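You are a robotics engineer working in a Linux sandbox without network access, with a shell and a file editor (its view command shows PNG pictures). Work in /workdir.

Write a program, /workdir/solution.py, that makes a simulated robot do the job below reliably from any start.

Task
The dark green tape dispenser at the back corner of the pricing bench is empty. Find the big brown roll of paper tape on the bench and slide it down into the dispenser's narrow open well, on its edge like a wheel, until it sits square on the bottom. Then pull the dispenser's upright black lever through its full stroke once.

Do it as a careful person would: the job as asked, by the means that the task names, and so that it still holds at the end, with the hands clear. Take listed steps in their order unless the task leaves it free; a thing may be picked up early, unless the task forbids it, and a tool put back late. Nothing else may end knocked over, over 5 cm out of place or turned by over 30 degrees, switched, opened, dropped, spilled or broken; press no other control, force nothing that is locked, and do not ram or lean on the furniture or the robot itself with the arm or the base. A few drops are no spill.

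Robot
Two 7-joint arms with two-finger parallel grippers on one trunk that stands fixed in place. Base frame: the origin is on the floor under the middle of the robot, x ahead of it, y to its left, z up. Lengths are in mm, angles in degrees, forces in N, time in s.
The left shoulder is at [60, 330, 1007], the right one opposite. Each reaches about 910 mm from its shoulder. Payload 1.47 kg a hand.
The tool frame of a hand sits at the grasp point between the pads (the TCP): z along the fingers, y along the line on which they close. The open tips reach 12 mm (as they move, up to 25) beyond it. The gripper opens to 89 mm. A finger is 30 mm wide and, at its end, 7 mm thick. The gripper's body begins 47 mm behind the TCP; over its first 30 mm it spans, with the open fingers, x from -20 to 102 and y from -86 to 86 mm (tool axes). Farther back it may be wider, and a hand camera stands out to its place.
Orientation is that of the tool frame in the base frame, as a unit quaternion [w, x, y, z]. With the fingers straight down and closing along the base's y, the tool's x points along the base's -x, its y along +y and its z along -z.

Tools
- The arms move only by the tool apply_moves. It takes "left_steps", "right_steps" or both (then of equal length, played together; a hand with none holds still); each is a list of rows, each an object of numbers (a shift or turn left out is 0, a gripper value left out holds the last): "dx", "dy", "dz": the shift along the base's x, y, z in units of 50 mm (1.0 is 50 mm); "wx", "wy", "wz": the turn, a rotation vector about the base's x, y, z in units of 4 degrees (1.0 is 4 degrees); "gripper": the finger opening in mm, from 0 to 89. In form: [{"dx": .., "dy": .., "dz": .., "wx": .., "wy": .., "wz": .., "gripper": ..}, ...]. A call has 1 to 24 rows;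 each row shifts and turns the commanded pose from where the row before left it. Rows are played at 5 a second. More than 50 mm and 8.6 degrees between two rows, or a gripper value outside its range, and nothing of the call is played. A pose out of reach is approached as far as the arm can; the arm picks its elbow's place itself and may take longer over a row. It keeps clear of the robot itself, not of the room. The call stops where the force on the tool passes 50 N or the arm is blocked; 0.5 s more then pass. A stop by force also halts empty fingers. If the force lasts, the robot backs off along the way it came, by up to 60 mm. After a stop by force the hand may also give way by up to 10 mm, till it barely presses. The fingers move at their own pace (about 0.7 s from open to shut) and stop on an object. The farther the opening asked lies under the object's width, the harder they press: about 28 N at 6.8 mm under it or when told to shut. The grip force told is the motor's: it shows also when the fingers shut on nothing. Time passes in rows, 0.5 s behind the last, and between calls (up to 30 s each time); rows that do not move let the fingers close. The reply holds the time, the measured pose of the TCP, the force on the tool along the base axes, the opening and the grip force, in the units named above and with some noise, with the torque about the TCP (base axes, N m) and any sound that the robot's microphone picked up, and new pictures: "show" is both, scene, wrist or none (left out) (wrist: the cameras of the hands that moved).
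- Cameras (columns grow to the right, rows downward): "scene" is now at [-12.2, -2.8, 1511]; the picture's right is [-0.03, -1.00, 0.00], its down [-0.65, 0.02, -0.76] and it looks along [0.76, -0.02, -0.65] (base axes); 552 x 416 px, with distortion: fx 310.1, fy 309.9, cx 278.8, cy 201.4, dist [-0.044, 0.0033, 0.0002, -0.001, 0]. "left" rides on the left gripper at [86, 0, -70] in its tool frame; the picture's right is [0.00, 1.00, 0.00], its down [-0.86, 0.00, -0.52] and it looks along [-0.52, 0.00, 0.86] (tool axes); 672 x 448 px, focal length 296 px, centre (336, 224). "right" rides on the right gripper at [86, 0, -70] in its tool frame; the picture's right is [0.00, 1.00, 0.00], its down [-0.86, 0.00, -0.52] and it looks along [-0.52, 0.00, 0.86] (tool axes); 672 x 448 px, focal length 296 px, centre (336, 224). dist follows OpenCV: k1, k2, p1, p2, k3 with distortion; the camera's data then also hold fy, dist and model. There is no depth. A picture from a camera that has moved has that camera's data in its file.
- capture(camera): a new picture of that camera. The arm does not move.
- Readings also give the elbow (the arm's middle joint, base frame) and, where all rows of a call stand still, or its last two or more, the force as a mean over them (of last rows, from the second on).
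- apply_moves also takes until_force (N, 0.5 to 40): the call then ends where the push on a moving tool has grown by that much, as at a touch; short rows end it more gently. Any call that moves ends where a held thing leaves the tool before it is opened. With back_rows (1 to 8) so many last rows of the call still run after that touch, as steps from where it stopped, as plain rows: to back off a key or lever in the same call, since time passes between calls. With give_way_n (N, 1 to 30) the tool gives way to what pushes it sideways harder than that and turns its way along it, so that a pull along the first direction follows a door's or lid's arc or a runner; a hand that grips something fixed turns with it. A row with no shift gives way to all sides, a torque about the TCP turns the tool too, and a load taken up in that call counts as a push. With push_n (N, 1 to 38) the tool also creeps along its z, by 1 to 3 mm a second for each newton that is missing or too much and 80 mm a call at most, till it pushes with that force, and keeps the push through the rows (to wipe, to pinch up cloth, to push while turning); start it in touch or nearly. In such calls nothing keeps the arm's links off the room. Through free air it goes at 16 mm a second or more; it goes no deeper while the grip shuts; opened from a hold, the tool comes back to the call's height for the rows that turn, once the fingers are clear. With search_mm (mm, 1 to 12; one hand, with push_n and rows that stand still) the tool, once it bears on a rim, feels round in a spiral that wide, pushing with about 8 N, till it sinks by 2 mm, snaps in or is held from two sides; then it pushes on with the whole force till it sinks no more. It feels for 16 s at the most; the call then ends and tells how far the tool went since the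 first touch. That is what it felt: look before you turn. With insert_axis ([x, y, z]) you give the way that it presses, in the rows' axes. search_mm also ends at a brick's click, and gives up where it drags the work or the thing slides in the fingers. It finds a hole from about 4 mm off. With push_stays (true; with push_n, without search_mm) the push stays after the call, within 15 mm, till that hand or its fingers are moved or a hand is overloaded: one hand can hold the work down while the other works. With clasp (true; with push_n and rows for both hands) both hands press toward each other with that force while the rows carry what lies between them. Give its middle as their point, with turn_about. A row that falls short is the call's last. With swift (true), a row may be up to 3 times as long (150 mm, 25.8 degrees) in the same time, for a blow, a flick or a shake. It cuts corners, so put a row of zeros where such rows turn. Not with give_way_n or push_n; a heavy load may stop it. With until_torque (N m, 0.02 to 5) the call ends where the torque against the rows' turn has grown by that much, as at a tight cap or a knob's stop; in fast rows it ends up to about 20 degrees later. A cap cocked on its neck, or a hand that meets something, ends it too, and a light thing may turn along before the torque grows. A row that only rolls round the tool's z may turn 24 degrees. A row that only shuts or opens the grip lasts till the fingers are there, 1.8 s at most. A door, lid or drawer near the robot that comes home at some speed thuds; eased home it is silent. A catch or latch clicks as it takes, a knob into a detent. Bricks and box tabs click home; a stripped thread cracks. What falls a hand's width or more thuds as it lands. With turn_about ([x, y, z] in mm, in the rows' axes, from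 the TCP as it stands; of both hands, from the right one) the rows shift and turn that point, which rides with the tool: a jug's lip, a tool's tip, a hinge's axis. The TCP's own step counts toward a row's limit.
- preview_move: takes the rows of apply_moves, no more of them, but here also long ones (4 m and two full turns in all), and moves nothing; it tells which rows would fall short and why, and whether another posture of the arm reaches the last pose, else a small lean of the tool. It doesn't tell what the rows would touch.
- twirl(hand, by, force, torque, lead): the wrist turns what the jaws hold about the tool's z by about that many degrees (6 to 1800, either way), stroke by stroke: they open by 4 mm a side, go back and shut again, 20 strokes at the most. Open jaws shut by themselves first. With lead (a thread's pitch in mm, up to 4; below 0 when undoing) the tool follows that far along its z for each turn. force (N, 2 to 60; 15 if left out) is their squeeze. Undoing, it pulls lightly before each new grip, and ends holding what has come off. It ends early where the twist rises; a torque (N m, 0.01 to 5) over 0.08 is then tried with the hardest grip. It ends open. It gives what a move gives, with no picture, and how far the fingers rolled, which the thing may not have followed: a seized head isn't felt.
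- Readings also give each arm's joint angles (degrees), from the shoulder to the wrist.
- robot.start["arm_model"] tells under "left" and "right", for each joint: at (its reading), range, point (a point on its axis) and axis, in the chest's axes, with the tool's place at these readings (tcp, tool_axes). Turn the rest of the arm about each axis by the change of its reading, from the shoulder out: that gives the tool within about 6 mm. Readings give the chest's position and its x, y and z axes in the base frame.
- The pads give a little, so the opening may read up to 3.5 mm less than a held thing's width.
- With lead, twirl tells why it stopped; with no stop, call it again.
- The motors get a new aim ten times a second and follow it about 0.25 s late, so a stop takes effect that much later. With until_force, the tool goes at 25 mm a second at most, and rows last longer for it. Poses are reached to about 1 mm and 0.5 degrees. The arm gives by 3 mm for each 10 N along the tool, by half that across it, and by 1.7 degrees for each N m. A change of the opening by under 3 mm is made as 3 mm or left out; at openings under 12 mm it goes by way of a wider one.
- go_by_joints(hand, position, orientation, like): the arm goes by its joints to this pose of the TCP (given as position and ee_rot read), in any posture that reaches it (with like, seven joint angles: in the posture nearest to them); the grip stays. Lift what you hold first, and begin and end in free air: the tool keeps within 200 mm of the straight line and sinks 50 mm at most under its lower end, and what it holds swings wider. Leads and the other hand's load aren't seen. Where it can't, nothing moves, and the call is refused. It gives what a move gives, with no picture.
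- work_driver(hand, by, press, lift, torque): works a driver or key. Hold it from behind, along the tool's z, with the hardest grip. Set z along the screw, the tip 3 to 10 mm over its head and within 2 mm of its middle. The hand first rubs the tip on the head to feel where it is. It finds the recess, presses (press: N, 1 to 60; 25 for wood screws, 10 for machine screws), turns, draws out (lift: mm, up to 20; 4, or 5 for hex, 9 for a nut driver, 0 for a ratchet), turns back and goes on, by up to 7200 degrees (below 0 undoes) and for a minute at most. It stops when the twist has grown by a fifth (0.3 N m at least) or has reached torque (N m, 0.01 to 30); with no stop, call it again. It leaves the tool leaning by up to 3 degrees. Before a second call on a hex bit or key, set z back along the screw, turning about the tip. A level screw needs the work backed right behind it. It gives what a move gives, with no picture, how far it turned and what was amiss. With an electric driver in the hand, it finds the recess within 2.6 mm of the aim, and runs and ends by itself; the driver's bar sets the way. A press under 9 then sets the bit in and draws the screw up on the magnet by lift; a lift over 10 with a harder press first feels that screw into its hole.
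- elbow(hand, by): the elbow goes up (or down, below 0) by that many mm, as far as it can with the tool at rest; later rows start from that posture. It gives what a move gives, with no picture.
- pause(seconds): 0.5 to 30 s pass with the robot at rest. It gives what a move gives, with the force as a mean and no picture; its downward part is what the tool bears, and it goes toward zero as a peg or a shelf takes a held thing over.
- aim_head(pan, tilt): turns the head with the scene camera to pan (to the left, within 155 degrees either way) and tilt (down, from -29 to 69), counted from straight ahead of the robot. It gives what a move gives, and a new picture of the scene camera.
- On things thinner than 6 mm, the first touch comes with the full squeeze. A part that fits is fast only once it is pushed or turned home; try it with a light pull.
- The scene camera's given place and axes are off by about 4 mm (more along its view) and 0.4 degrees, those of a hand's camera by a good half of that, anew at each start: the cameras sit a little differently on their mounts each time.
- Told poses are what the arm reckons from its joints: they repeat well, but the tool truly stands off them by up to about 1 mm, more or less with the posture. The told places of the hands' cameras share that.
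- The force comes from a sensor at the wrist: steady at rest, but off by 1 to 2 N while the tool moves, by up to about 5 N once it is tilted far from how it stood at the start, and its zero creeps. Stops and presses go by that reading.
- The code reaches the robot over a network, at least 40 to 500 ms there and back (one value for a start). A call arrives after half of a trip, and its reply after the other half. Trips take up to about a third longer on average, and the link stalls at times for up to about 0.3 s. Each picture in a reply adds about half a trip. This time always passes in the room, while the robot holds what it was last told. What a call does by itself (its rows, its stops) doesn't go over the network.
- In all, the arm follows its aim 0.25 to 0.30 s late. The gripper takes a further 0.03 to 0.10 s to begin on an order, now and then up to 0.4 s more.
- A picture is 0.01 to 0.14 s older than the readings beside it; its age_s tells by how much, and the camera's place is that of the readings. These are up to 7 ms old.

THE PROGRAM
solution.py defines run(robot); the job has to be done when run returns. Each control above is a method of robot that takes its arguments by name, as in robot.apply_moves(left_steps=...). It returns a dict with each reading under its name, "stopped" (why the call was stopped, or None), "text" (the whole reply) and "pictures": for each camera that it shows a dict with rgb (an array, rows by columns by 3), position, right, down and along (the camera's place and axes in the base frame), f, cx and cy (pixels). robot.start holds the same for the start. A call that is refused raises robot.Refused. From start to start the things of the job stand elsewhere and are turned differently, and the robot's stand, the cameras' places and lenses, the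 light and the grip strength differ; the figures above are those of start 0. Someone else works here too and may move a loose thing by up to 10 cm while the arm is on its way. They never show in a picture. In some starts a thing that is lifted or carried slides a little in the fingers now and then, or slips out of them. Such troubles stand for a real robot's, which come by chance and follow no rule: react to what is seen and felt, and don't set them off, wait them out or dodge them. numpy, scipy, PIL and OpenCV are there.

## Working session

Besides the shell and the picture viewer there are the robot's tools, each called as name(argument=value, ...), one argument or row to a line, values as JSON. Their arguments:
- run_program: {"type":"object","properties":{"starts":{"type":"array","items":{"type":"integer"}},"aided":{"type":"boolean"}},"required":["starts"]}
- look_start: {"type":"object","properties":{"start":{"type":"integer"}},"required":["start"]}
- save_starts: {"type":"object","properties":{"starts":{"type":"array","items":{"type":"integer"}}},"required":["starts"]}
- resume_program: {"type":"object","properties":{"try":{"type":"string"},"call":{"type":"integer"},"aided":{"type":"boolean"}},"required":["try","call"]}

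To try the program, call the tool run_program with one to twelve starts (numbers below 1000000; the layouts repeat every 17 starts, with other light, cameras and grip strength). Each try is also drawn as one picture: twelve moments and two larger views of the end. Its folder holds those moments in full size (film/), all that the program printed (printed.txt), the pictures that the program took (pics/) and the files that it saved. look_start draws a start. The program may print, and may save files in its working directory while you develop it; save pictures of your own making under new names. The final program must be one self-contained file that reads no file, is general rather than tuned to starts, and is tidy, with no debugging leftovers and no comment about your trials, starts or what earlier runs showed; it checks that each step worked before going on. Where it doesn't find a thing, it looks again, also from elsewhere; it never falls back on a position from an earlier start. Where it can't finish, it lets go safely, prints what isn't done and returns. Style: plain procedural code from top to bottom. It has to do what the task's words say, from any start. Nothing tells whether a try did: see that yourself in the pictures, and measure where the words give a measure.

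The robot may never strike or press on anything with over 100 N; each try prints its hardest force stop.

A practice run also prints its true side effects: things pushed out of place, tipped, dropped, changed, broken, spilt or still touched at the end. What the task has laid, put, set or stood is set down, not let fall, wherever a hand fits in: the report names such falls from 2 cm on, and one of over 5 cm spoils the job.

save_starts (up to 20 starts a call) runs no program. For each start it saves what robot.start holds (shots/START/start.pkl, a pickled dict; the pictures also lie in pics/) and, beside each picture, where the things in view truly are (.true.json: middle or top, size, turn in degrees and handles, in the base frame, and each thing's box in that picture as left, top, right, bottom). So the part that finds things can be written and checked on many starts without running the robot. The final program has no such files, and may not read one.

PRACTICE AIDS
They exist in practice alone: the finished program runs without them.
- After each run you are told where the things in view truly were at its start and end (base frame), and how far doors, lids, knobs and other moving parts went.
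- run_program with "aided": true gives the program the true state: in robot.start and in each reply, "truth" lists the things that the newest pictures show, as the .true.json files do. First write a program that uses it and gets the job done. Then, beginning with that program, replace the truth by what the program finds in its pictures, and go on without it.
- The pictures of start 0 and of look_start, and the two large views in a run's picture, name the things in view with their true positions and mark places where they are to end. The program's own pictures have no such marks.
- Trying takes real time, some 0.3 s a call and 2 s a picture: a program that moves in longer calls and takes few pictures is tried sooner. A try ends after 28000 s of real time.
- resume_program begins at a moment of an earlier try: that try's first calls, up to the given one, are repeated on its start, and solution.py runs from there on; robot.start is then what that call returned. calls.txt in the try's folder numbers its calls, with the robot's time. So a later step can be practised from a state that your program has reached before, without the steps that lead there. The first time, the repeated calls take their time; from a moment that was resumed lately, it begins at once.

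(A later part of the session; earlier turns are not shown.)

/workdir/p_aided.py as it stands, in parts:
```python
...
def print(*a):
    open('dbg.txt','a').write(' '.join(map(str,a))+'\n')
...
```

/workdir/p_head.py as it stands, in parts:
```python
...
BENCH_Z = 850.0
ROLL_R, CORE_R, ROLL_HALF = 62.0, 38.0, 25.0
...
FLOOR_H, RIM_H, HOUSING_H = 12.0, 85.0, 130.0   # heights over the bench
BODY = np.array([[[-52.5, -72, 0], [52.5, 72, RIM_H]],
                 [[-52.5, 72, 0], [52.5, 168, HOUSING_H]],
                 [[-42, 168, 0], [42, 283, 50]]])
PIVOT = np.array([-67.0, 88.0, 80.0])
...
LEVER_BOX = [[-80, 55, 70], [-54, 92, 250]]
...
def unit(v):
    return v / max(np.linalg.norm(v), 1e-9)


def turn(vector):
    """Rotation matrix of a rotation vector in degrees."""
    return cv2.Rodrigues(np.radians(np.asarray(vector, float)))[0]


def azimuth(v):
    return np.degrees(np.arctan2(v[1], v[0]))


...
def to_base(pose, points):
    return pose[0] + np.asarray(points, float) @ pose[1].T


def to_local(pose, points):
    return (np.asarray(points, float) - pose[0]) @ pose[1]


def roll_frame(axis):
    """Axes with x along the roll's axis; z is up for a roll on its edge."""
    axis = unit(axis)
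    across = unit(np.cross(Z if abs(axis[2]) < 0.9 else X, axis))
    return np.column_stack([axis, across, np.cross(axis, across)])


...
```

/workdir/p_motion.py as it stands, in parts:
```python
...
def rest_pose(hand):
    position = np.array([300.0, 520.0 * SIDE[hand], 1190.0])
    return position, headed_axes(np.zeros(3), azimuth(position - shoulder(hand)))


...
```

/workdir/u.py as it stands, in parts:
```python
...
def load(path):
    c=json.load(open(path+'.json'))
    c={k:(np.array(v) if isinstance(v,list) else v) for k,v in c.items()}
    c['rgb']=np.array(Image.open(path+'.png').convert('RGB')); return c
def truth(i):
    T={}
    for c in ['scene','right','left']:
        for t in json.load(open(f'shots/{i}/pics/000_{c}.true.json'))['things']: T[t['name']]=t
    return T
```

```bash
cd /workdir; cat > p_vision.py <<'E'
# ---------------------------------------------------------------- seeing

def ramp(value, low, high):
    return np.clip((value - low) / (high - low), 0, 1)


def prepared(picture):
    """Add to a picture its white-balanced colours and how brown and how green each pixel is."""
    rgb = cv2.GaussianBlur(picture["rgb"].astype(np.float32), (0, 0), 0.7)
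    bright, dim = rgb.max(axis=2), rgb.min(axis=2)
    pale = (dim > 0.68 * bright) & (bright < 250)
    pale &= bright >= (np.percentile(bright[pale], 70) if pale.any() else 0)
    white = np.median(rgb[pale], axis=0) if pale.any() else np.full(3, 200.0)
    colour = (rgb / np.maximum(white, 1)).astype(np.float32)
    hue, saturation, value = cv2.split(cv2.cvtColor(colour, cv2.COLOR_RGB2HSV))
    brown = (ramp(hue, 12 + 12 * saturation, 18 + 12 * saturation) * ramp(hue, 52, 44)
             * ramp(saturation, 0.1, 0.3) * ramp(value, 0.1, 0.2))
    red, green, blue = cv2.split(cv2.GaussianBlur(colour, (0, 0), 1.0))
    tint = np.minimum(green - red, (green - blue) / 2) / (green + 0.05)
    return dict(picture, colour=colour, brown=brown,
                green=ramp(tint, 0.01, 0.035) * ramp(saturation, 0.6, 0.45) * ramp(value, 0.95, 0.8))


def project(view, points, mount=np.zeros(6)):
    """Pixels of base-frame points; mount is the camera's small shift (mm) and turn (degrees) on its seat."""
    axes = np.array([view["right"], view["down"], view["along"]])
    local = ((points - view["position"]) @ axes.T - mount[:3]) @ turn(mount[3:])
    x, y = (np.clip(local[..., i] / np.maximum(local[..., 2], 1e-3), -2.5, 2.5) for i in (0, 1))
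    if view.get("dist") is not None:
        k1, k2, p1, p2, k3 = view["dist"]
        r = x * x + y * y
        gain = 1 + r * (k1 + r * (k2 + r * k3))
        x, y = x * gain + 2 * p1 * x * y + p2 * (r + 2 * x * x), y * gain + p1 * (r + 2 * y * y) + 2 * p2 * x * y
    return np.stack([view["cx"] - 0.5 + view["f"] * x, view["cy"] - 0.5 + view.get("fy", view["f"]) * y], axis=-1)


def sample(image, pixels, outside=0.0):
    return map_coordinates(image, [pixels[..., 1], pixels[..., 0]], order=1, cval=outside)


def roll_outline(eye, grown=0.0):
    """Points on a roll's rims and flanks, their directions, and which are on its outline seen from the eyes."""
    ring = np.radians(np.arange(0, 360, 10))
    eye = eye[..., None, :]
    bearing = np.arctan2(eye[..., 2], eye[..., 1])
    half_seen = np.arccos(np.minimum((ROLL_R + grown) / np.hypot(eye[..., 1], eye[..., 2] + 1e-6), 1))
    across = np.linspace(-0.8, 0.8, 7)
    angle = np.concatenate([np.tile(ring, 2) + 0 * bearing, bearing + np.repeat([1, -1], 7) * half_seen], axis=-1)
    along = np.concatenate([np.repeat([1, -1], len(ring)), across, across]) * (ROLL_HALF + grown) + 0 * angle
    on_rim = np.arange(angle.shape[-1]) < 2 * len(ring)
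    points = np.stack([along, (ROLL_R + grown) * np.cos(angle), (ROLL_R + grown) * np.sin(angle)], axis=-1)
    directions = np.where(on_rim[:, None], np.stack([0 * angle, -np.sin(angle), np.cos(angle)], axis=-1), X)
    tread_seen = np.cos(angle - bearing) > np.cos(half_seen)
    face_seen = (eye[..., 0] - along) * along > 0
    return points, directions, np.where(on_rim, tread_seen ^ face_seen, half_seen > 0)


def roll_edges(eye):
    points, directions, on_outline = roll_outline(eye)
    return points[on_outline], directions[on_outline]


def roll_scores(view, middles, frames, band):
    """For many roll poses: how much browner the picture is just inside the outline than just outside."""
    eyes = np.einsum("ni,nij->nj", view["position"] - middles, frames)
    means = []
    for grown in (-band, band):
        points, _, on_outline = roll_outline(eyes, grown)
        brown = sample(view["brown"], project(view, middles[:, None] + points @ frames.transpose(0, 2, 1)))
        means.append((brown * on_outline).sum(axis=1) / np.maximum(on_outline.sum(axis=1), 1))
    return means[0] - means[1]


def hidden_by_dispenser(eye, points):
    """Which points (dispenser's frame) have the dispenser's body or lever between them and the eye."""
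    boxes = np.array([*BODY, LEVER_BOX], float) + [[0.3], [-0.3]]
    cuts = (boxes[None] - points[:, None, None]) / (eye - points + 1e-6)[:, None, None]
    enter, leave = cuts.min(axis=2).max(axis=2), cuts.max(axis=2).min(axis=2)
    return ((enter < leave) & (leave > 0)).any(axis=1)


def dispenser_edges(eye):
    """Points on the dispenser's edges that the eye sees, and the edges' directions."""
    lines = [([-29, y, RIM_H], [29, y, RIM_H]) for y in (-66, 66)]
    lines += [([x, -66, RIM_H], [x, 66, RIM_H]) for x in (-29, 29)]
    for (x0, y0, _), (x1, y1, top) in BODY:
        lines += [([x, y0, z], [x, y1, z]) for x in (x0, x1) for z in (0, top)]
    for box, end, foot in ((0, 0, 0), (1, 0, RIM_H), (1, 1, 0), (2, 1, 0)):
        (x0, _, _), (x1, _, top) = BODY[box]
        y = BODY[box, end, 1]
        lines += [([x0, y, top], [x1, y, top])] + [([x, y, foot], [x, y, top]) for x in (x0, x1)]
    points, directions = [], []
    for a, b in np.array(lines, float):
        for distance in np.arange(5, np.linalg.norm(b - a) - 4, 5 if a[2] == b[2] > 0 else 12):
            points.append(a + distance * unit(b - a))
            directions.append(unit(b - a))
    seen = ~hidden_by_dispenser(eye, np.array(points))
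    return np.array(points)[seen], np.array(directions)[seen]


def dispenser_scores(view, origins, frames, band):
    """For many dispenser poses: how much of the picture within its outline is green, less what is not."""
    eyes = np.einsum("ni,nij->nj", view["position"] - origins, frames)
    points, areas = [], []
    for low, high in BODY:
        counts = np.ceil((high - low) / (12 + 2 * band)).astype(int)
        cell = (high - low) / counts
        for axis, end in ((0, 0), (0, 1), (1, 0), (1, 1), (2, 1)):
            ticks = [low[i] + cell[i] * (np.arange(counts[i]) + 0.5) for i in range(3)]
            ticks[axis] = [(low, high)[end][axis]]
            normal = np.eye(3)[axis] * (2 * end - 1)
            face = np.stack(np.meshgrid(*ticks), axis=-1).reshape(-1, 3)
            off = (face + normal)[:, None]
            face = face[~((off > BODY[:, 0]) & (off < BODY[:, 1])).all(axis=2).any(axis=1)]
            points += list(face)
            areas += [normal * cell.prod() / cell[axis]] * len(face)
    points, areas = np.array(points), np.array(areas)
    sight = eyes[:, None] - points
    weights = np.maximum((sight * areas).sum(axis=2), 0) / np.linalg.norm(sight, axis=2)
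    green = sample(view["green"], project(view, origins[:, None] + points @ frames.transpose(0, 2, 1)))
    return (green * weights).sum(axis=1) / weights.sum(axis=1)


def search(view, scores, places, frames, spacing, yaw_step):
    """The best pose among these places and frames, refined by level shifts and turns; gives score and pose."""
    if len(places) == 0:
        return 0.0, None
    places, frames = np.repeat(places, len(frames), axis=0), np.tile(frames, (len(places), 1, 1))
    first = np.concatenate([scores(view, places[i:i + 2000], frames[i:i + 2000], 10)
                            for i in range(0, len(places), 2000)])
    steps = np.stack(np.meshgrid(*[[0, -1, 1]] * 3), axis=-1).reshape(-1, 3)
    found = []
    for index in np.argsort(-first)[:5]:
        place, frame = places[index], frames[index]
        for size, band in ((0.5, 8), (0.5, 7), (0.3, 5), (0.2, 4), (0.15, 3), (0.1, 3), (0.0, 4)):
            near = place + steps * [1, 1, 0] * size * spacing
            turned = np.array([turn(Z * step * size * yaw_step) @ frame for step in steps[:, 2]])
            values = scores(view, near, turned, band)
            place, frame = near[values.argmax()], turned[values.argmax()]
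        found.append((values.max(), (place, frame)))
    return max(found, key=lambda entry: entry[0])


def grid(xs, ys, z):
    return np.stack(np.meshgrid(xs, ys, [z]), axis=-1).reshape(-1, 3).astype(float)


def match_edges(view, points, directions, mount, reach):
    """Look across each projected model edge for the picture's edge; gives its pixel, normal and weight."""
    pixels = project(view, points, mount)
    tangents = project(view, points + directions, mount) - pixels
    tangents /= np.maximum(np.linalg.norm(tangents, axis=1, keepdims=True), 1e-9)
    normals = tangents[:, ::-1] * [1, -1]
    offsets = np.arange(-reach - 1, reach + 1.01, 0.5)
    strips = (pixels[:, None, None] + offsets[:, None, None] * normals[:, None, None]
              + np.arange(-2, 3)[:, None] * tangents[:, None, None])
    profile = np.stack([sample(view["colour"][..., c], strips, np.nan).mean(axis=2) for c in range(3)], axis=-1)
    slope = profile[:, 2:] - profile[:, :-2]
    grey = slope.mean(axis=2)
    strength = np.sqrt(grey ** 2 + 9 * ((slope - grey[..., None]) ** 2).sum(axis=2))
    in_picture = np.isfinite(strength).all(axis=1)
    strength = np.nan_to_num(strength)
    before, peak, after = strength[:, :-2], strength[:, 1:-1], strength[:, 2:]
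    offsets = offsets[2:-2]
    merit = np.where((peak > before) & (peak >= after), peak, 0) * np.exp(-(offsets / reach) ** 2)
    at = np.arange(len(points)), merit.argmax(axis=1)
    fine = 0.25 * (after[at] - before[at]) / np.maximum(2 * peak[at] - before[at] - after[at], 1e-9)
    found = pixels + (offsets[at[1]] + np.clip(fine, -0.5, 0.5))[:, None] * normals
    return found, normals, ramp(merit[at], 0.008, 0.04) * in_picture


def fit_edges(views, edges, pose, freedom, mount=np.zeros(6), mount_freedom=np.zeros(6), reaches=(8, 6, 4, 3, 2, 2)):
    """Fit a model's edges to pictures of one camera. The freedoms are the expected errors of the pose (shift and
    turn in its own axes) and of the camera's mount. Gives the pose, the mount and the share of edges matched."""
    scale = np.concatenate([freedom, mount_freedom]).astype(float)
    free = np.eye(12)[scale > 0] * scale

    def unpack(values):
        change = values @ free
        return (to_base(pose, change[:3]), pose[1] @ turn(change[3:6])), mount + change[6:]

    def misses(values):
        place, seat = unpack(values)
        return np.concatenate([((project(view, to_base(place, points), seat) - found) * normals).sum(axis=1)
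                               for view, points, found, normals, _ in matches])

    values = np.zeros(len(free))
    for reach in reaches:
        place, seat = unpack(values)
        matches = []
        for view in views:
            points, directions = edges(to_local(place, view["position"]))
            matches.append((view, points, *match_edges(view, to_base(place, points), directions @ place[1].T,
                                                       seat, reach)))
        strengths = np.concatenate([match[4] for match in matches])
        for _ in range(4):
            miss = misses(values)
            slopes = np.array([(misses(values + 0.01 * e) - miss) / 0.01 for e in np.eye(len(free))])
            weights = 0.5 * strengths / (1 + (3 * miss / reach) ** 2) ** 2
            values -= np.linalg.solve((slopes * weights) @ slopes.T + np.eye(len(free)),
                                      (slopes * weights) @ miss + values)
    matched = (np.abs(misses(values)) < 1.3) & (strengths > 0.3)
    return *unpack(values), matched.sum() / max(len(matched), 1)


def find_dispenser(view):
    """The dispenser's pose in one picture, or None."""
    places = grid(np.arange(150, 1100, 25), np.arange(-800, 800, 25), BENCH_Z)
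    green = cv2.blur(view["green"], (11, 11))
    places = places[sample(green, project(view, places + Z * 60)) > 0.15]
    score, pose = search(view, dispenser_scores, places, np.array([turn(Z * a) for a in range(0, 360, 10)]), 25, 10)
    if score < 0.45:
        return None
    pose, _, matched = fit_edges([view], dispenser_edges, pose, [15, 15, 0, 0, 0, 5])
    return pose if matched > 0.45 else None


def find_roll(view, dispenser):
    """The pose of the roll, on its edge or flat, on the bench or on the dispenser, in one picture; or None."""
    on_edge, flat = np.array([turn(Z * a) for a in range(0, 180, 20)]), roll_frame(Z)[None]
    brown = cv2.dilate(cv2.blur(view["brown"], (5, 5)), np.ones((15, 15)))
    bench = grid(np.arange(-130, 520, 16), np.arange(-110, 760, 16), 0)
    tops = [grid(np.arange(low[0], high[0], 16), np.arange(low[1], high[1], 16), high[2]) for low, high in BODY]
    found = []
    for support, handicap in ((bench, 0), (grid([0], [0], FLOOR_H), 0), (np.vstack(tops), 0.05)):
        for frames, height in ((on_edge, ROLL_R), (flat, ROLL_HALF)):
            places = to_base(dispenser, support + Z * height)
            probes = places[:, None] + 45 * np.array([X, -X, Y, -Y, Z])
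            places = places[(sample(brown, project(view, probes)) > 0.6).sum(axis=1) >= 2]
            score, pose = search(view, roll_scores, places, frames, 16, 20)
            found.append((score - handicap, pose))
    score, pose = max(found, key=lambda entry: entry[0])
    DBG[:]=[round(float(f[0]),2) for f in found]
    return pose if score > 0.45 else None
DBG=[]

E
cat p_head.py p_vision.py p_motion.py > lib.py
cat > data.py <<'E'
from lib import *
import u,glob,pickle,time
np.set_printoptions(precision=1,suppress=True,linewidth=200)
def tD(i):
    L=u.truth(i%17)['tape dispenser lever'];R=turn(Z*azimuth(-np.array(L['axis'])));p=np.array(L['pivot'])
    return (p-R@PIVOT,R)
def tR(T):
    if isinstance(T,list): T={t['name']:t for t in T}
    t=T.get('kraft tape roll'); return t and (np.array(t['centre']),turn(Z*t['yaw']))
def err(p,t,sym=360):
    if p is None: return None
    return np.r_[to_local(t,p[0]),(azimuth(p[1][:,0])-azimuth(t[1][:,0])+sym/2)%sym-sym/2]
def logs(pat='*'):
    for f in sorted(glob.glob(f'runs/{pat}/log.pkl')):
        yield int(f.split('start')[1].split('/')[0]),pickle.load(open(f,'rb'))
E
cat > t1.py <<'E'
from data import *
ims=[]
S=[(i,pickle.load(open(f'shots/{i}/start.pkl','rb'))['pictures']['scene']) for i in range(17)]+[(i,[l for l in L if l['tag']=='scene'][0]['pic']) for i,L in logs()]
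for i,p in S:
    t0=time.time();v=prepared(p);D=find_dispenser(v);t1=time.time()
    r=find_roll(v,tD(i))
    print(i,err(D,tD(i)),err(r,tR(u.truth(i%17)),180),DBG,round(t1-t0,1),round(time.time()-t1,1))
    g=v['colour'].mean(2)*80
    ims.append(np.clip(np.dstack([g+v['brown']*170,g+v['green']*170,g]),0,255).astype(np.uint8)[100:330,60:460])
u.Image.fromarray(np.vstack([np.hstack(ims[k:k+4]) for k in range(0,16,4)])).save('z.png')
E
python3 t1.py
```

```text
0 None [  1.3 -10.2   0.    9. ] [0.7, 0.61, 0.0, 0.0, 0.25, 0.12] 0.2 0.4
1 None [-3.9 -2.3  0.   4. ] [0.74, 0.46, 0.0, 0.0, 0.22, 0.2] 0.2 0.4
2 None [ 7.1  7.8  0.  -3. ] [0.56, 0.36, 0.0, 0.0, 0.28, 0.09] 0.2 0.3
3 None [-9.8 -7.6  1.   0. ] [0.73, 0.45, 0.0, 0.0, 0.17, 0.2] 0.2 0.4
4 [ 5.6  0.4  0.  -1.3] [-2.5  4.9  0.  -1. ] [0.8, 0.51, 0.0, 0.0, 0.22, 0.07] 0.2 0.4
5 [-3.  -0.2  0.  -0.4] [ 3.4 -0.   0.  -2. ] [0.71, 0.46, 0.0, 0.0, 0.21, 0.2] 0.3 0.4
6 None [-9.6 -7.9  0.   2. ] [0.7, 0.5, 0.13, 0.0, 0.21, 0.16] 0.2 0.4
7 [ 0.8 -2.8  0.   0.2] [-1.6  0.1  0.   0. ] [0.78, 0.42, 0.11, 0.0, 0.26, 0.22] 0.4 0.4
8 None [ 3.  -0.3  0.   1. ] [0.78, 0.36, 0.0, 0.0, 0.22, 0.19] 0.2 0.3
9 [-5.7  3.8  0.  -0.4] [-5.9  1.5  0.   1. ] [0.8, 0.48, 0.0, 0.0, 0.22, 0.17] 0.3 0.4
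10 None [-9.7  8.5  0.   0. ] [0.51, 0.47, 0.15, 0.13, 0.17, 0.18] 0.1 0.7
11 None [9.2 0.9 0.  4. ] [0.7, 0.47, 0.0, 0.0, 0.13, 0.09] 0.2 0.4
12 [-0.2 10.3  0.  -0.5] [ 2.5 12.7  0.   5. ] [0.7, 0.43, 0.0, 0.0, 0.17, 0.16] 0.3 0.4
13 None [ 3.4  1.6  0.  -2. ] [0.67, 0.44, 0.0, 0.0, 0.19, 0.17] 0.2 0.4
14 None [-7.  -3.8  0.  -2. ] [0.79, 0.35, 0.0, 0.0, 0.23, 0.2] 0.1 0.5
15 None [-0.3 -7.4  0.   2. ] [0.81, 0.54, 0.0, 0.0, 0.16, 0.35] 0.2 0.4
16 None [-15.4  -2.9   0.    1. ] [0.73, 0.53, 0.0, 0.0, 0.26, 0.05] 0.2 0.4
1 [17.3 -3.4  0.   4.7] [-4.7 -2.4  0.   3. ] [0.78, 0.48, 0.0, 0.0, 0.18, 0.17] 0.3 0.4
0 [21.5  1.7  0.  -2.2] [-1. -9.  0.  5.] [0.67, 0.6, 0.0, 0.0, 0.31, 0.07] 0.3 0.4
11 None [11.6  1.6  0.   4. ] [0.66, 0.47, 0.0, 0.0, 0.28, 0.06] 0.2 0.5
14 None [-6.6 -2.3  0.  -2. ] [0.8, 0.36, 0.0, 0.0, 0.2, 0.16] 0.1 0.5
15 None [ 2.9 -5.1  0.   4. ] [0.84, 0.6, 0.0, 0.0, 0.15, 0.42] 0.2 0.4
16 None [-15.5  -1.4   0.    4. ] [0.73, 0.51, 0.0, 0.0, 0.25, 0.06] 0.2 0.4
2 None [ 5.8  8.7  0.  -1. ] [0.58, 0.36, 0.0, 0.0, 0.27, 0.1] 0.2 0.5
3 [-4.1 -1.1  0.   0.5] [-7.5 -7.2  1.   0. ] [0.79, 0.44, 0.0, 0.0, 0.16, 0.19] 0.3 0.4
4 None [-3.8  3.7  0.  -3. ] [0.79, 0.51, 0.0, 0.0, 0.13, 0.04] 0.2 0.4
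7 [-0.3 -2.7  0.   0.3] [0.  0.8 0.  0. ] [0.79, 0.41, 0.13, 0.0, 0.24, 0.2] 0.4 0.5
9 [-6.7  2.5  0.  -0.4] [-7.   0.3  0.  -2. ] [0.81, 0.45, 0.0, 0.0, 0.32, 0.1] 0.3 0.4
```

View /workdir/z.png

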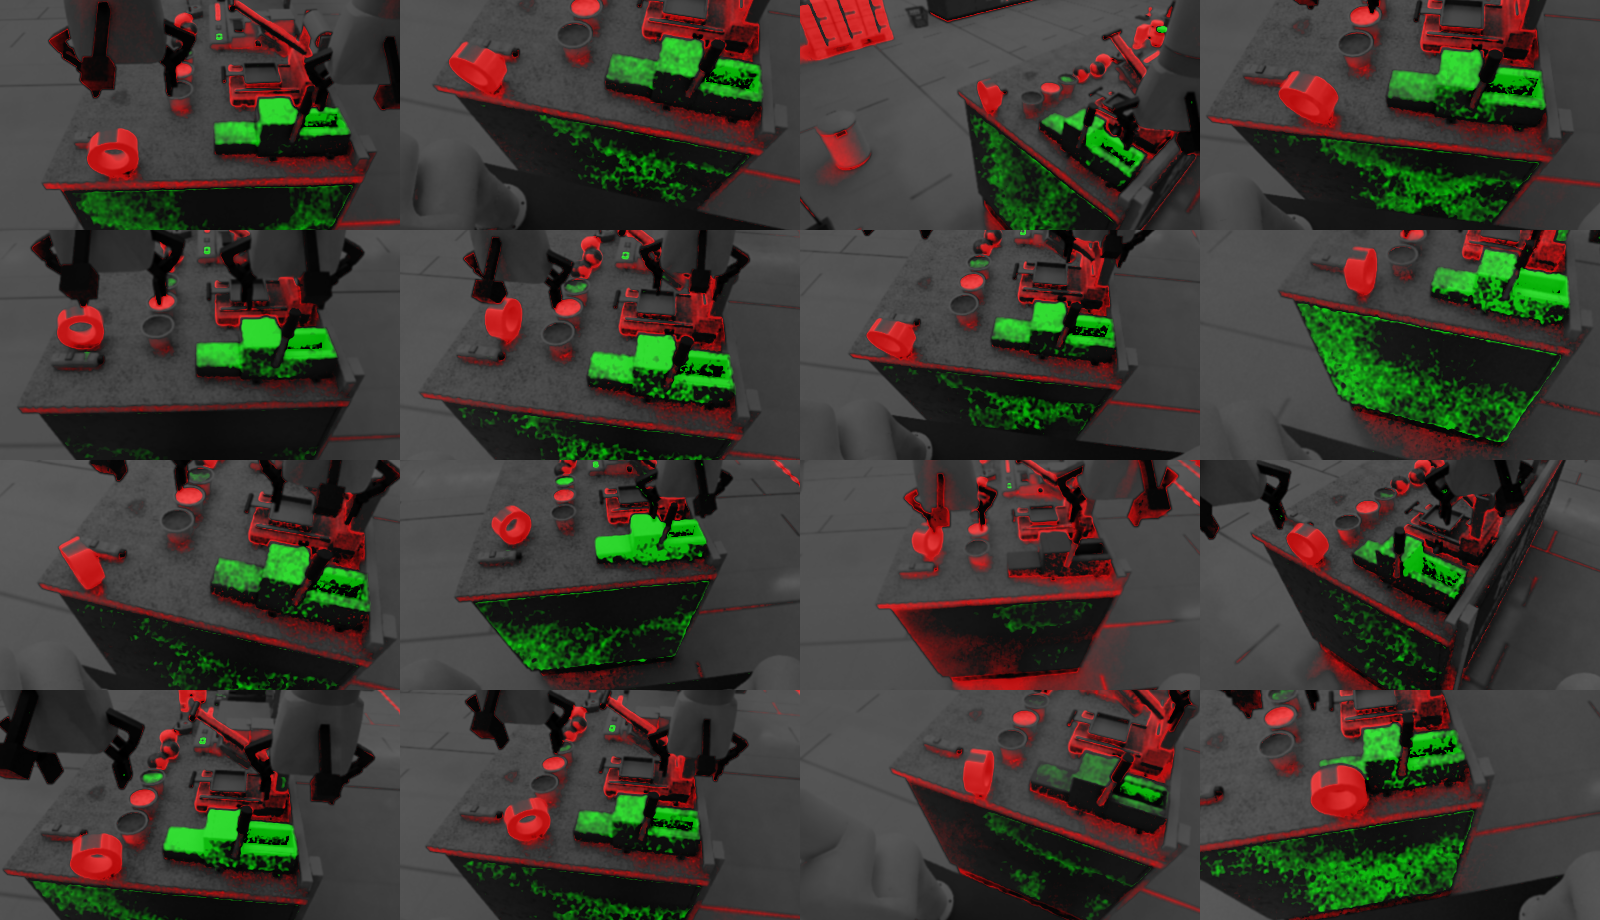

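```bash
cd /workdir; cat > t2.py <<'E'
from data import *
def ch(c):
    c=np.log(c+6.);return np.stack([100*(c[...,0]-c[...,2]),100*(c[...,1]-(c[...,0]+c[...,2])/2)],-1)
def f(c): return '%3d(%3d,%3d)'%(np.median(c.mean(-1)),*np.median(ch(c),0))
S=[(i,pickle.load(open(f'shots/{i}/start.pkl','rb'))['pictures']['scene']) for i in range(17)]
print('   bright       mid          bench        housingtop   side         rolltread    rollface     sealer')
for i,p in S:
    rgb=cv2.GaussianBlur(p['rgb'].astype(np.float32),(0,0),.7);D=tD(i);r=tR(u.truth(i))
    def at(P): 
        q=project(p,P);return np.stack([sample(rgb[...,c],q) for c in range(3)],-1)
    b,d=rgb.max(2),rgb.min(2);pale=(d>.68*b)&(b<250);t=np.percentile(b[pale],70)
    e=to_local(r,p['position']);a=np.arctan2(e[2],e[1])+np.linspace(-1,1,15);s=np.sign(e[0]);k=np.linspace(0,6.28,20)
    print('%2d'%i,f(rgb[pale&(b>t)]),f(rgb[pale&(b<.85*t)&(b>.45*t)]),f(at(to_base(D,grid(range(180,400,10),range(500,700,10),0)))),f(at(to_base(D,grid(range(-40,40,5),range(100,160,5),130)))),
      f(at(to_base(D,[[-52,y,z] for y in range(-50,50,10) for z in (30,50,70)]))),f(at(to_base(r,np.c_[0*a,62*np.cos(a),62*np.sin(a)]))),f(at(to_base(r,np.c_[0*k+25*s,50*np.cos(k),50*np.sin(k)]))),f(at(to_base(D,grid(range(160,180,5),range(-40,-10,5),60)))))
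E
python3 t2.py
```

```text
   bright       mid          bench        housingtop   side         rolltread    rollface     sealer
 0 194(  7,  0) 115( 16,  1) 175(  9,  0) 116( 14,  7)  27( 33, 13) 136( 48,  3)  51(100, 16)  37( 14,  0)
 1 202(  8,  1) 125( 15,  2) 188(  9,  1) 130( 14,  7)  33( 35, 14) 105( 80, 11)  55(145, 27)  39(264, 54)
 2 183( 10,  0) 114( 17,  1) 179( 10,  0)  98( 14,  5)  30( 32, 12)  72( 97, 14)  54( 99, 10)  41(263, 56)
 3 198(  3,  2) 123( 10,  2) 182(  5,  2) 128(  9,  8)  33( 28, 14) 108( 88, 16)  54(118, 24)  33(247, 49)
 4 228(  4,  0) 134(  9,  0) 204(  5,  0) 135(  8,  6)  38( 22,  9) 165( 43,  2)  60(108, 16)  47( 40, -3)
 5 204(  8,  0) 128( 13,  0) 180( 10,  0) 126( 13,  6)  36( 30, 12)  86( 68,  7)  63(116, 17)  45(268, 56)
 6 165(  6,  0) 102( 12,  0) 157(  7,  0) 102( 12,  7)  28( 28, 12)  99( 54,  4)  49(104, 17)  36(258, 51)
 7 218(  2,  0) 142(  8,  1) 203(  3,  0) 150(  6,  5)  45( 24, 13) 102( 94, 18)  69( 98, 14)  52(266, 63)
 8 217(  8,  0) 134( 14,  0) 214(  9,  0) 136( 14,  6)  38( 29, 10)  90(115, 19) 116( 32,  0)  47(274, 59)
 9 203(  4,  1) 127(  9,  2) 177(  8,  1) 109(  9,  9)  29( 23, 14) 142( 38,  5)  45(126, 26)  32(  7,  1)
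10 202(  8,  0) 133( 18,  0) 109( 33,  0) 139( 19,  4)  42( 40, 10) 133( 71,  6)  69(104, 12)  45( 24, -2)
11 183(  9,  0) 108( 14,  0) 170(  9,  0)  61( 15,  4)  22( 37, 13)  80( 81, 10)  48(111, 17)  34(250, 46)
12 187(  7,  0) 106( 13,  1) 167(  9,  0) 112( 12,  7)  26( 28, 13) 121( 28,  1)  49(101, 14)  33(243, 45)
13 196(  7,  0) 120( 14,  1) 179(  8,  0) 118( 13,  7)  31( 30, 13) 130( 57,  6)  40(120, 21)  38(255, 52)
14 185( 15, -1) 127( 20, -1) 178( 16, -1) 131( 21,  3)  38( 41, 10)  88( 90,  7)  69(105, 12)  53(278, 58)
15 184(  1,  1) 114(  9,  1) 181(  3,  1) 129(  6,  6)  34( 26, 14) 135( 58,  7)  46(131, 25)  36(257, 53)
16 195(  5,  0) 124(  9,  0) 200(  5,  0)  72(  9,  3)  33( 26, 10) 153( 29,  0)  57(109, 18)  36(257, 50)
```

```bash
cd /workdir; python3 - <<'E'
s=open('p_vision.py').read()
a=s.index('    hue, saturation, value');b=s.index('def project')
s=s[:a]+'''    red, green, blue = cv2.split(np.log(colour + 0.03))
    warmth, tint = red - blue, green - (red + blue) / 2
    brown = (ramp(colour[..., 0] - colour[..., 2], 0.06, 0.17) * ramp(warmth, 2.4, 1.9)
             * ramp(tint + 0.02 - 0.06 * warmth, -0.06, -0.02) * ramp(tint - 0.25 * warmth, 0.06, 0.0))
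    tint = cv2.GaussianBlur(tint, (0, 0), 1.0)
    return dict(picture, colour=colour, brown=brown,
                green=ramp(tint - 0.17 * warmth, 0.008, 0.025) * ramp(warmth, -0.08, -0.01) * ramp(warmth, 0.6, 0.45))


'''+s[b:]
s=s.replace("    if score < 0.45:\n        return None\n","    DBG2[:]=[round(float(score),2)]\n    if score < 0.45:\n        return None\n").replace("    return pose if matched > 0.45","    DBG2.append(round(float(matched),2))\n    return pose if matched > 0.45").replace("DBG=[]","DBG=[];DBG2=[]")
open('p_vision.py','w').write(s)
E
sed -i 's/print(i,err(D,tD(i)),/print(i,err(D,tD(i)),DBG2,/; s/,round(t1-t0,1),round(time.time()-t1,1)//' t1.py; cat p_head.py p_vision.py p_motion.py > lib.py; python3 t1.py
```

```text
0 [-1.7 -0.6  0.  -0.3] [0.98, 0.91] [  0.5 -10.    0.    0. ] [0.91, 0.71, 0.0, 0.0, 0.38, 0.12]
1 [-1.  -2.4  0.   0.1] [0.97, 0.79] [-4.7 -2.4  0.   3. ] [0.9, 0.45, 0.0, 0.0, 0.17, 0.17]
2 None [0.96, 0.11] [ 4.2  4.8  0.  -0. ] [0.76, 0.43, 0.0, 0.0, 0.26, 0.1]
3 [-4.8 -0.   0.   0.6] [0.98, 0.95] [-8.3 -7.3  1.   1. ] [0.93, 0.51, 0.0, 0.0, 0.22, 0.21]
4 [ 5.6 -4.6  0.  -0.2] [0.96, 0.81] [-7.3  3.3  0.  -3. ] [0.85, 0.47, 0.0, 0.0, 0.23, 0.12]
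5 [-3.  -0.2  0.  -0.4] [0.97, 0.79] [ 4.2 -0.8  0.  -3. ] [0.79, 0.55, 0.0, 0.0, 0.21, 0.11]
6 [-9.6  2.5  0.   0.2] [0.96, 0.95] [-9.6 -7.1  0.   3. ] [0.89, 0.52, 0.0, 0.0, 0.18, 0.18]
7 [ 0.8 -2.8  0.   0.2] [1.0, 0.8] [-0.1 -1.6  0.  -2. ] [0.89, 0.43, 0.24, 0.0, 0.34, 0.18]
8 [ 0.3  3.4  0.  -0.4] [0.96, 0.88] [2.4 2.2 0.  0. ] [0.91, 0.36, 0.0, 0.0, 0.2, 0.12]
9 [-5.7  3.8  0.  -0.4] [1.0, 0.93] [-2.4 -0.5  0.  -2. ] [0.91, 0.46, 0.12, 0.0, 0.28, 0.19]
10 [-6.2  0.8  0.   0.7] [0.91, 0.94] [-12.   11.9   0.   -6. ] [0.66, 0.52, 0.0, 0.0, 0.24, 0.14]
11 [ 2.4 -2.7  0.  -0.7] [0.94, 0.88] [8.4 0.3 0.  3. ] [0.84, 0.54, 0.0, 0.0, 0.22, 0.12]
12 [-0.3 10.3  0.  -0.5] [0.98, 0.75] [ 6.1 13.1  0.   0. ] [0.87, 0.55, 0.0, 0.0, 0.22, 0.15]
13 [ 2.2  6.2  0.  -0.3] [0.97, 0.94] [7.  1.2 0.  1. ] [0.81, 0.54, 0.0, 0.0, 0.2, 0.17]
14 [ 5.2 -6.8  0.  -0.3] [0.96, 0.74] [-6.3 -4.8  0.  -3. ] [0.83, 0.36, 0.0, 0.0, 0.25, 0.17]
15 None [0.91, 0.11] [ 1.3 -5.   0.   3. ] [0.97, 0.67, 0.0, 0.0, 0.25, 0.47]
16 [-6.6 -1.2  0.   0.4] [0.93, 0.95] [-12.2  -2.4   0.    6. ] [0.82, 0.49, 0.0, 0.0, 0.22, 0.11]
1 [-1.9 -2.6  0.   0.1] [0.96, 0.82] [-4.6 -3.2  0.   2. ] [0.94, 0.45, 0.0, 0.0, 0.2, 0.15]
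0 [-4.   1.9  0.  -0.1] [0.98, 0.92] [-0.8 -8.2  0.   3. ] [0.89, 0.73, 0.09, 0.0, 0.36, 0.14]
11 [ 3.8 -3.   0.  -0.8] [0.94, 0.9] [8.7 1.4 0.  2. ] [0.83, 0.56, 0.0, 0.0, 0.23, 0.12]
14 [ 2.7 -6.7  0.  -0.2] [0.96, 0.78] [-5.2 -3.4  0.  -4. ] [0.84, 0.36, 0.0, 0.0, 0.26, 0.12]
15 None [0.86, 0.09] [ 3.8 -2.7  0.   4. ] [0.98, 0.66, 0.0, 0.0, 0.18, 0.54]
16 [-7.5 -1.8  0.   0.4] [0.93, 0.97] [-14.7  -1.3   0.    2. ] [0.83, 0.46, 0.0, 0.0, 0.28, 0.08]
2 None [0.97, 0.08] [3.5 5.5 0.  2. ] [0.79, 0.39, 0.0, 0.0, 0.28, 0.08]
3 [-4.1 -1.1  0.   0.5] [0.97, 0.93] [-6.7 -7.1  1.   0. ] [0.96, 0.5, 0.0, 0.0, 0.2, 0.2]
4 [ 5.5 -4.1  0.  -0.4] [0.96, 0.81] [-11.6   3.2   0.   -1. ] [0.85, 0.45, 0.0, 0.0, 0.22, 0.13]
7 [-0.4 -2.7  0.   0.2] [1.0, 0.85] [ 1.6 -0.1  0.  -2. ] [0.91, 0.42, 0.27, 0.0, 0.3, 0.19]
9 [-6.7  2.5  0.  -0.4] [1.0, 0.93] [-1.2 -0.5  0.  -2. ] [0.89, 0.47, 0.0, 0.0, 0.37, 0.13]
```

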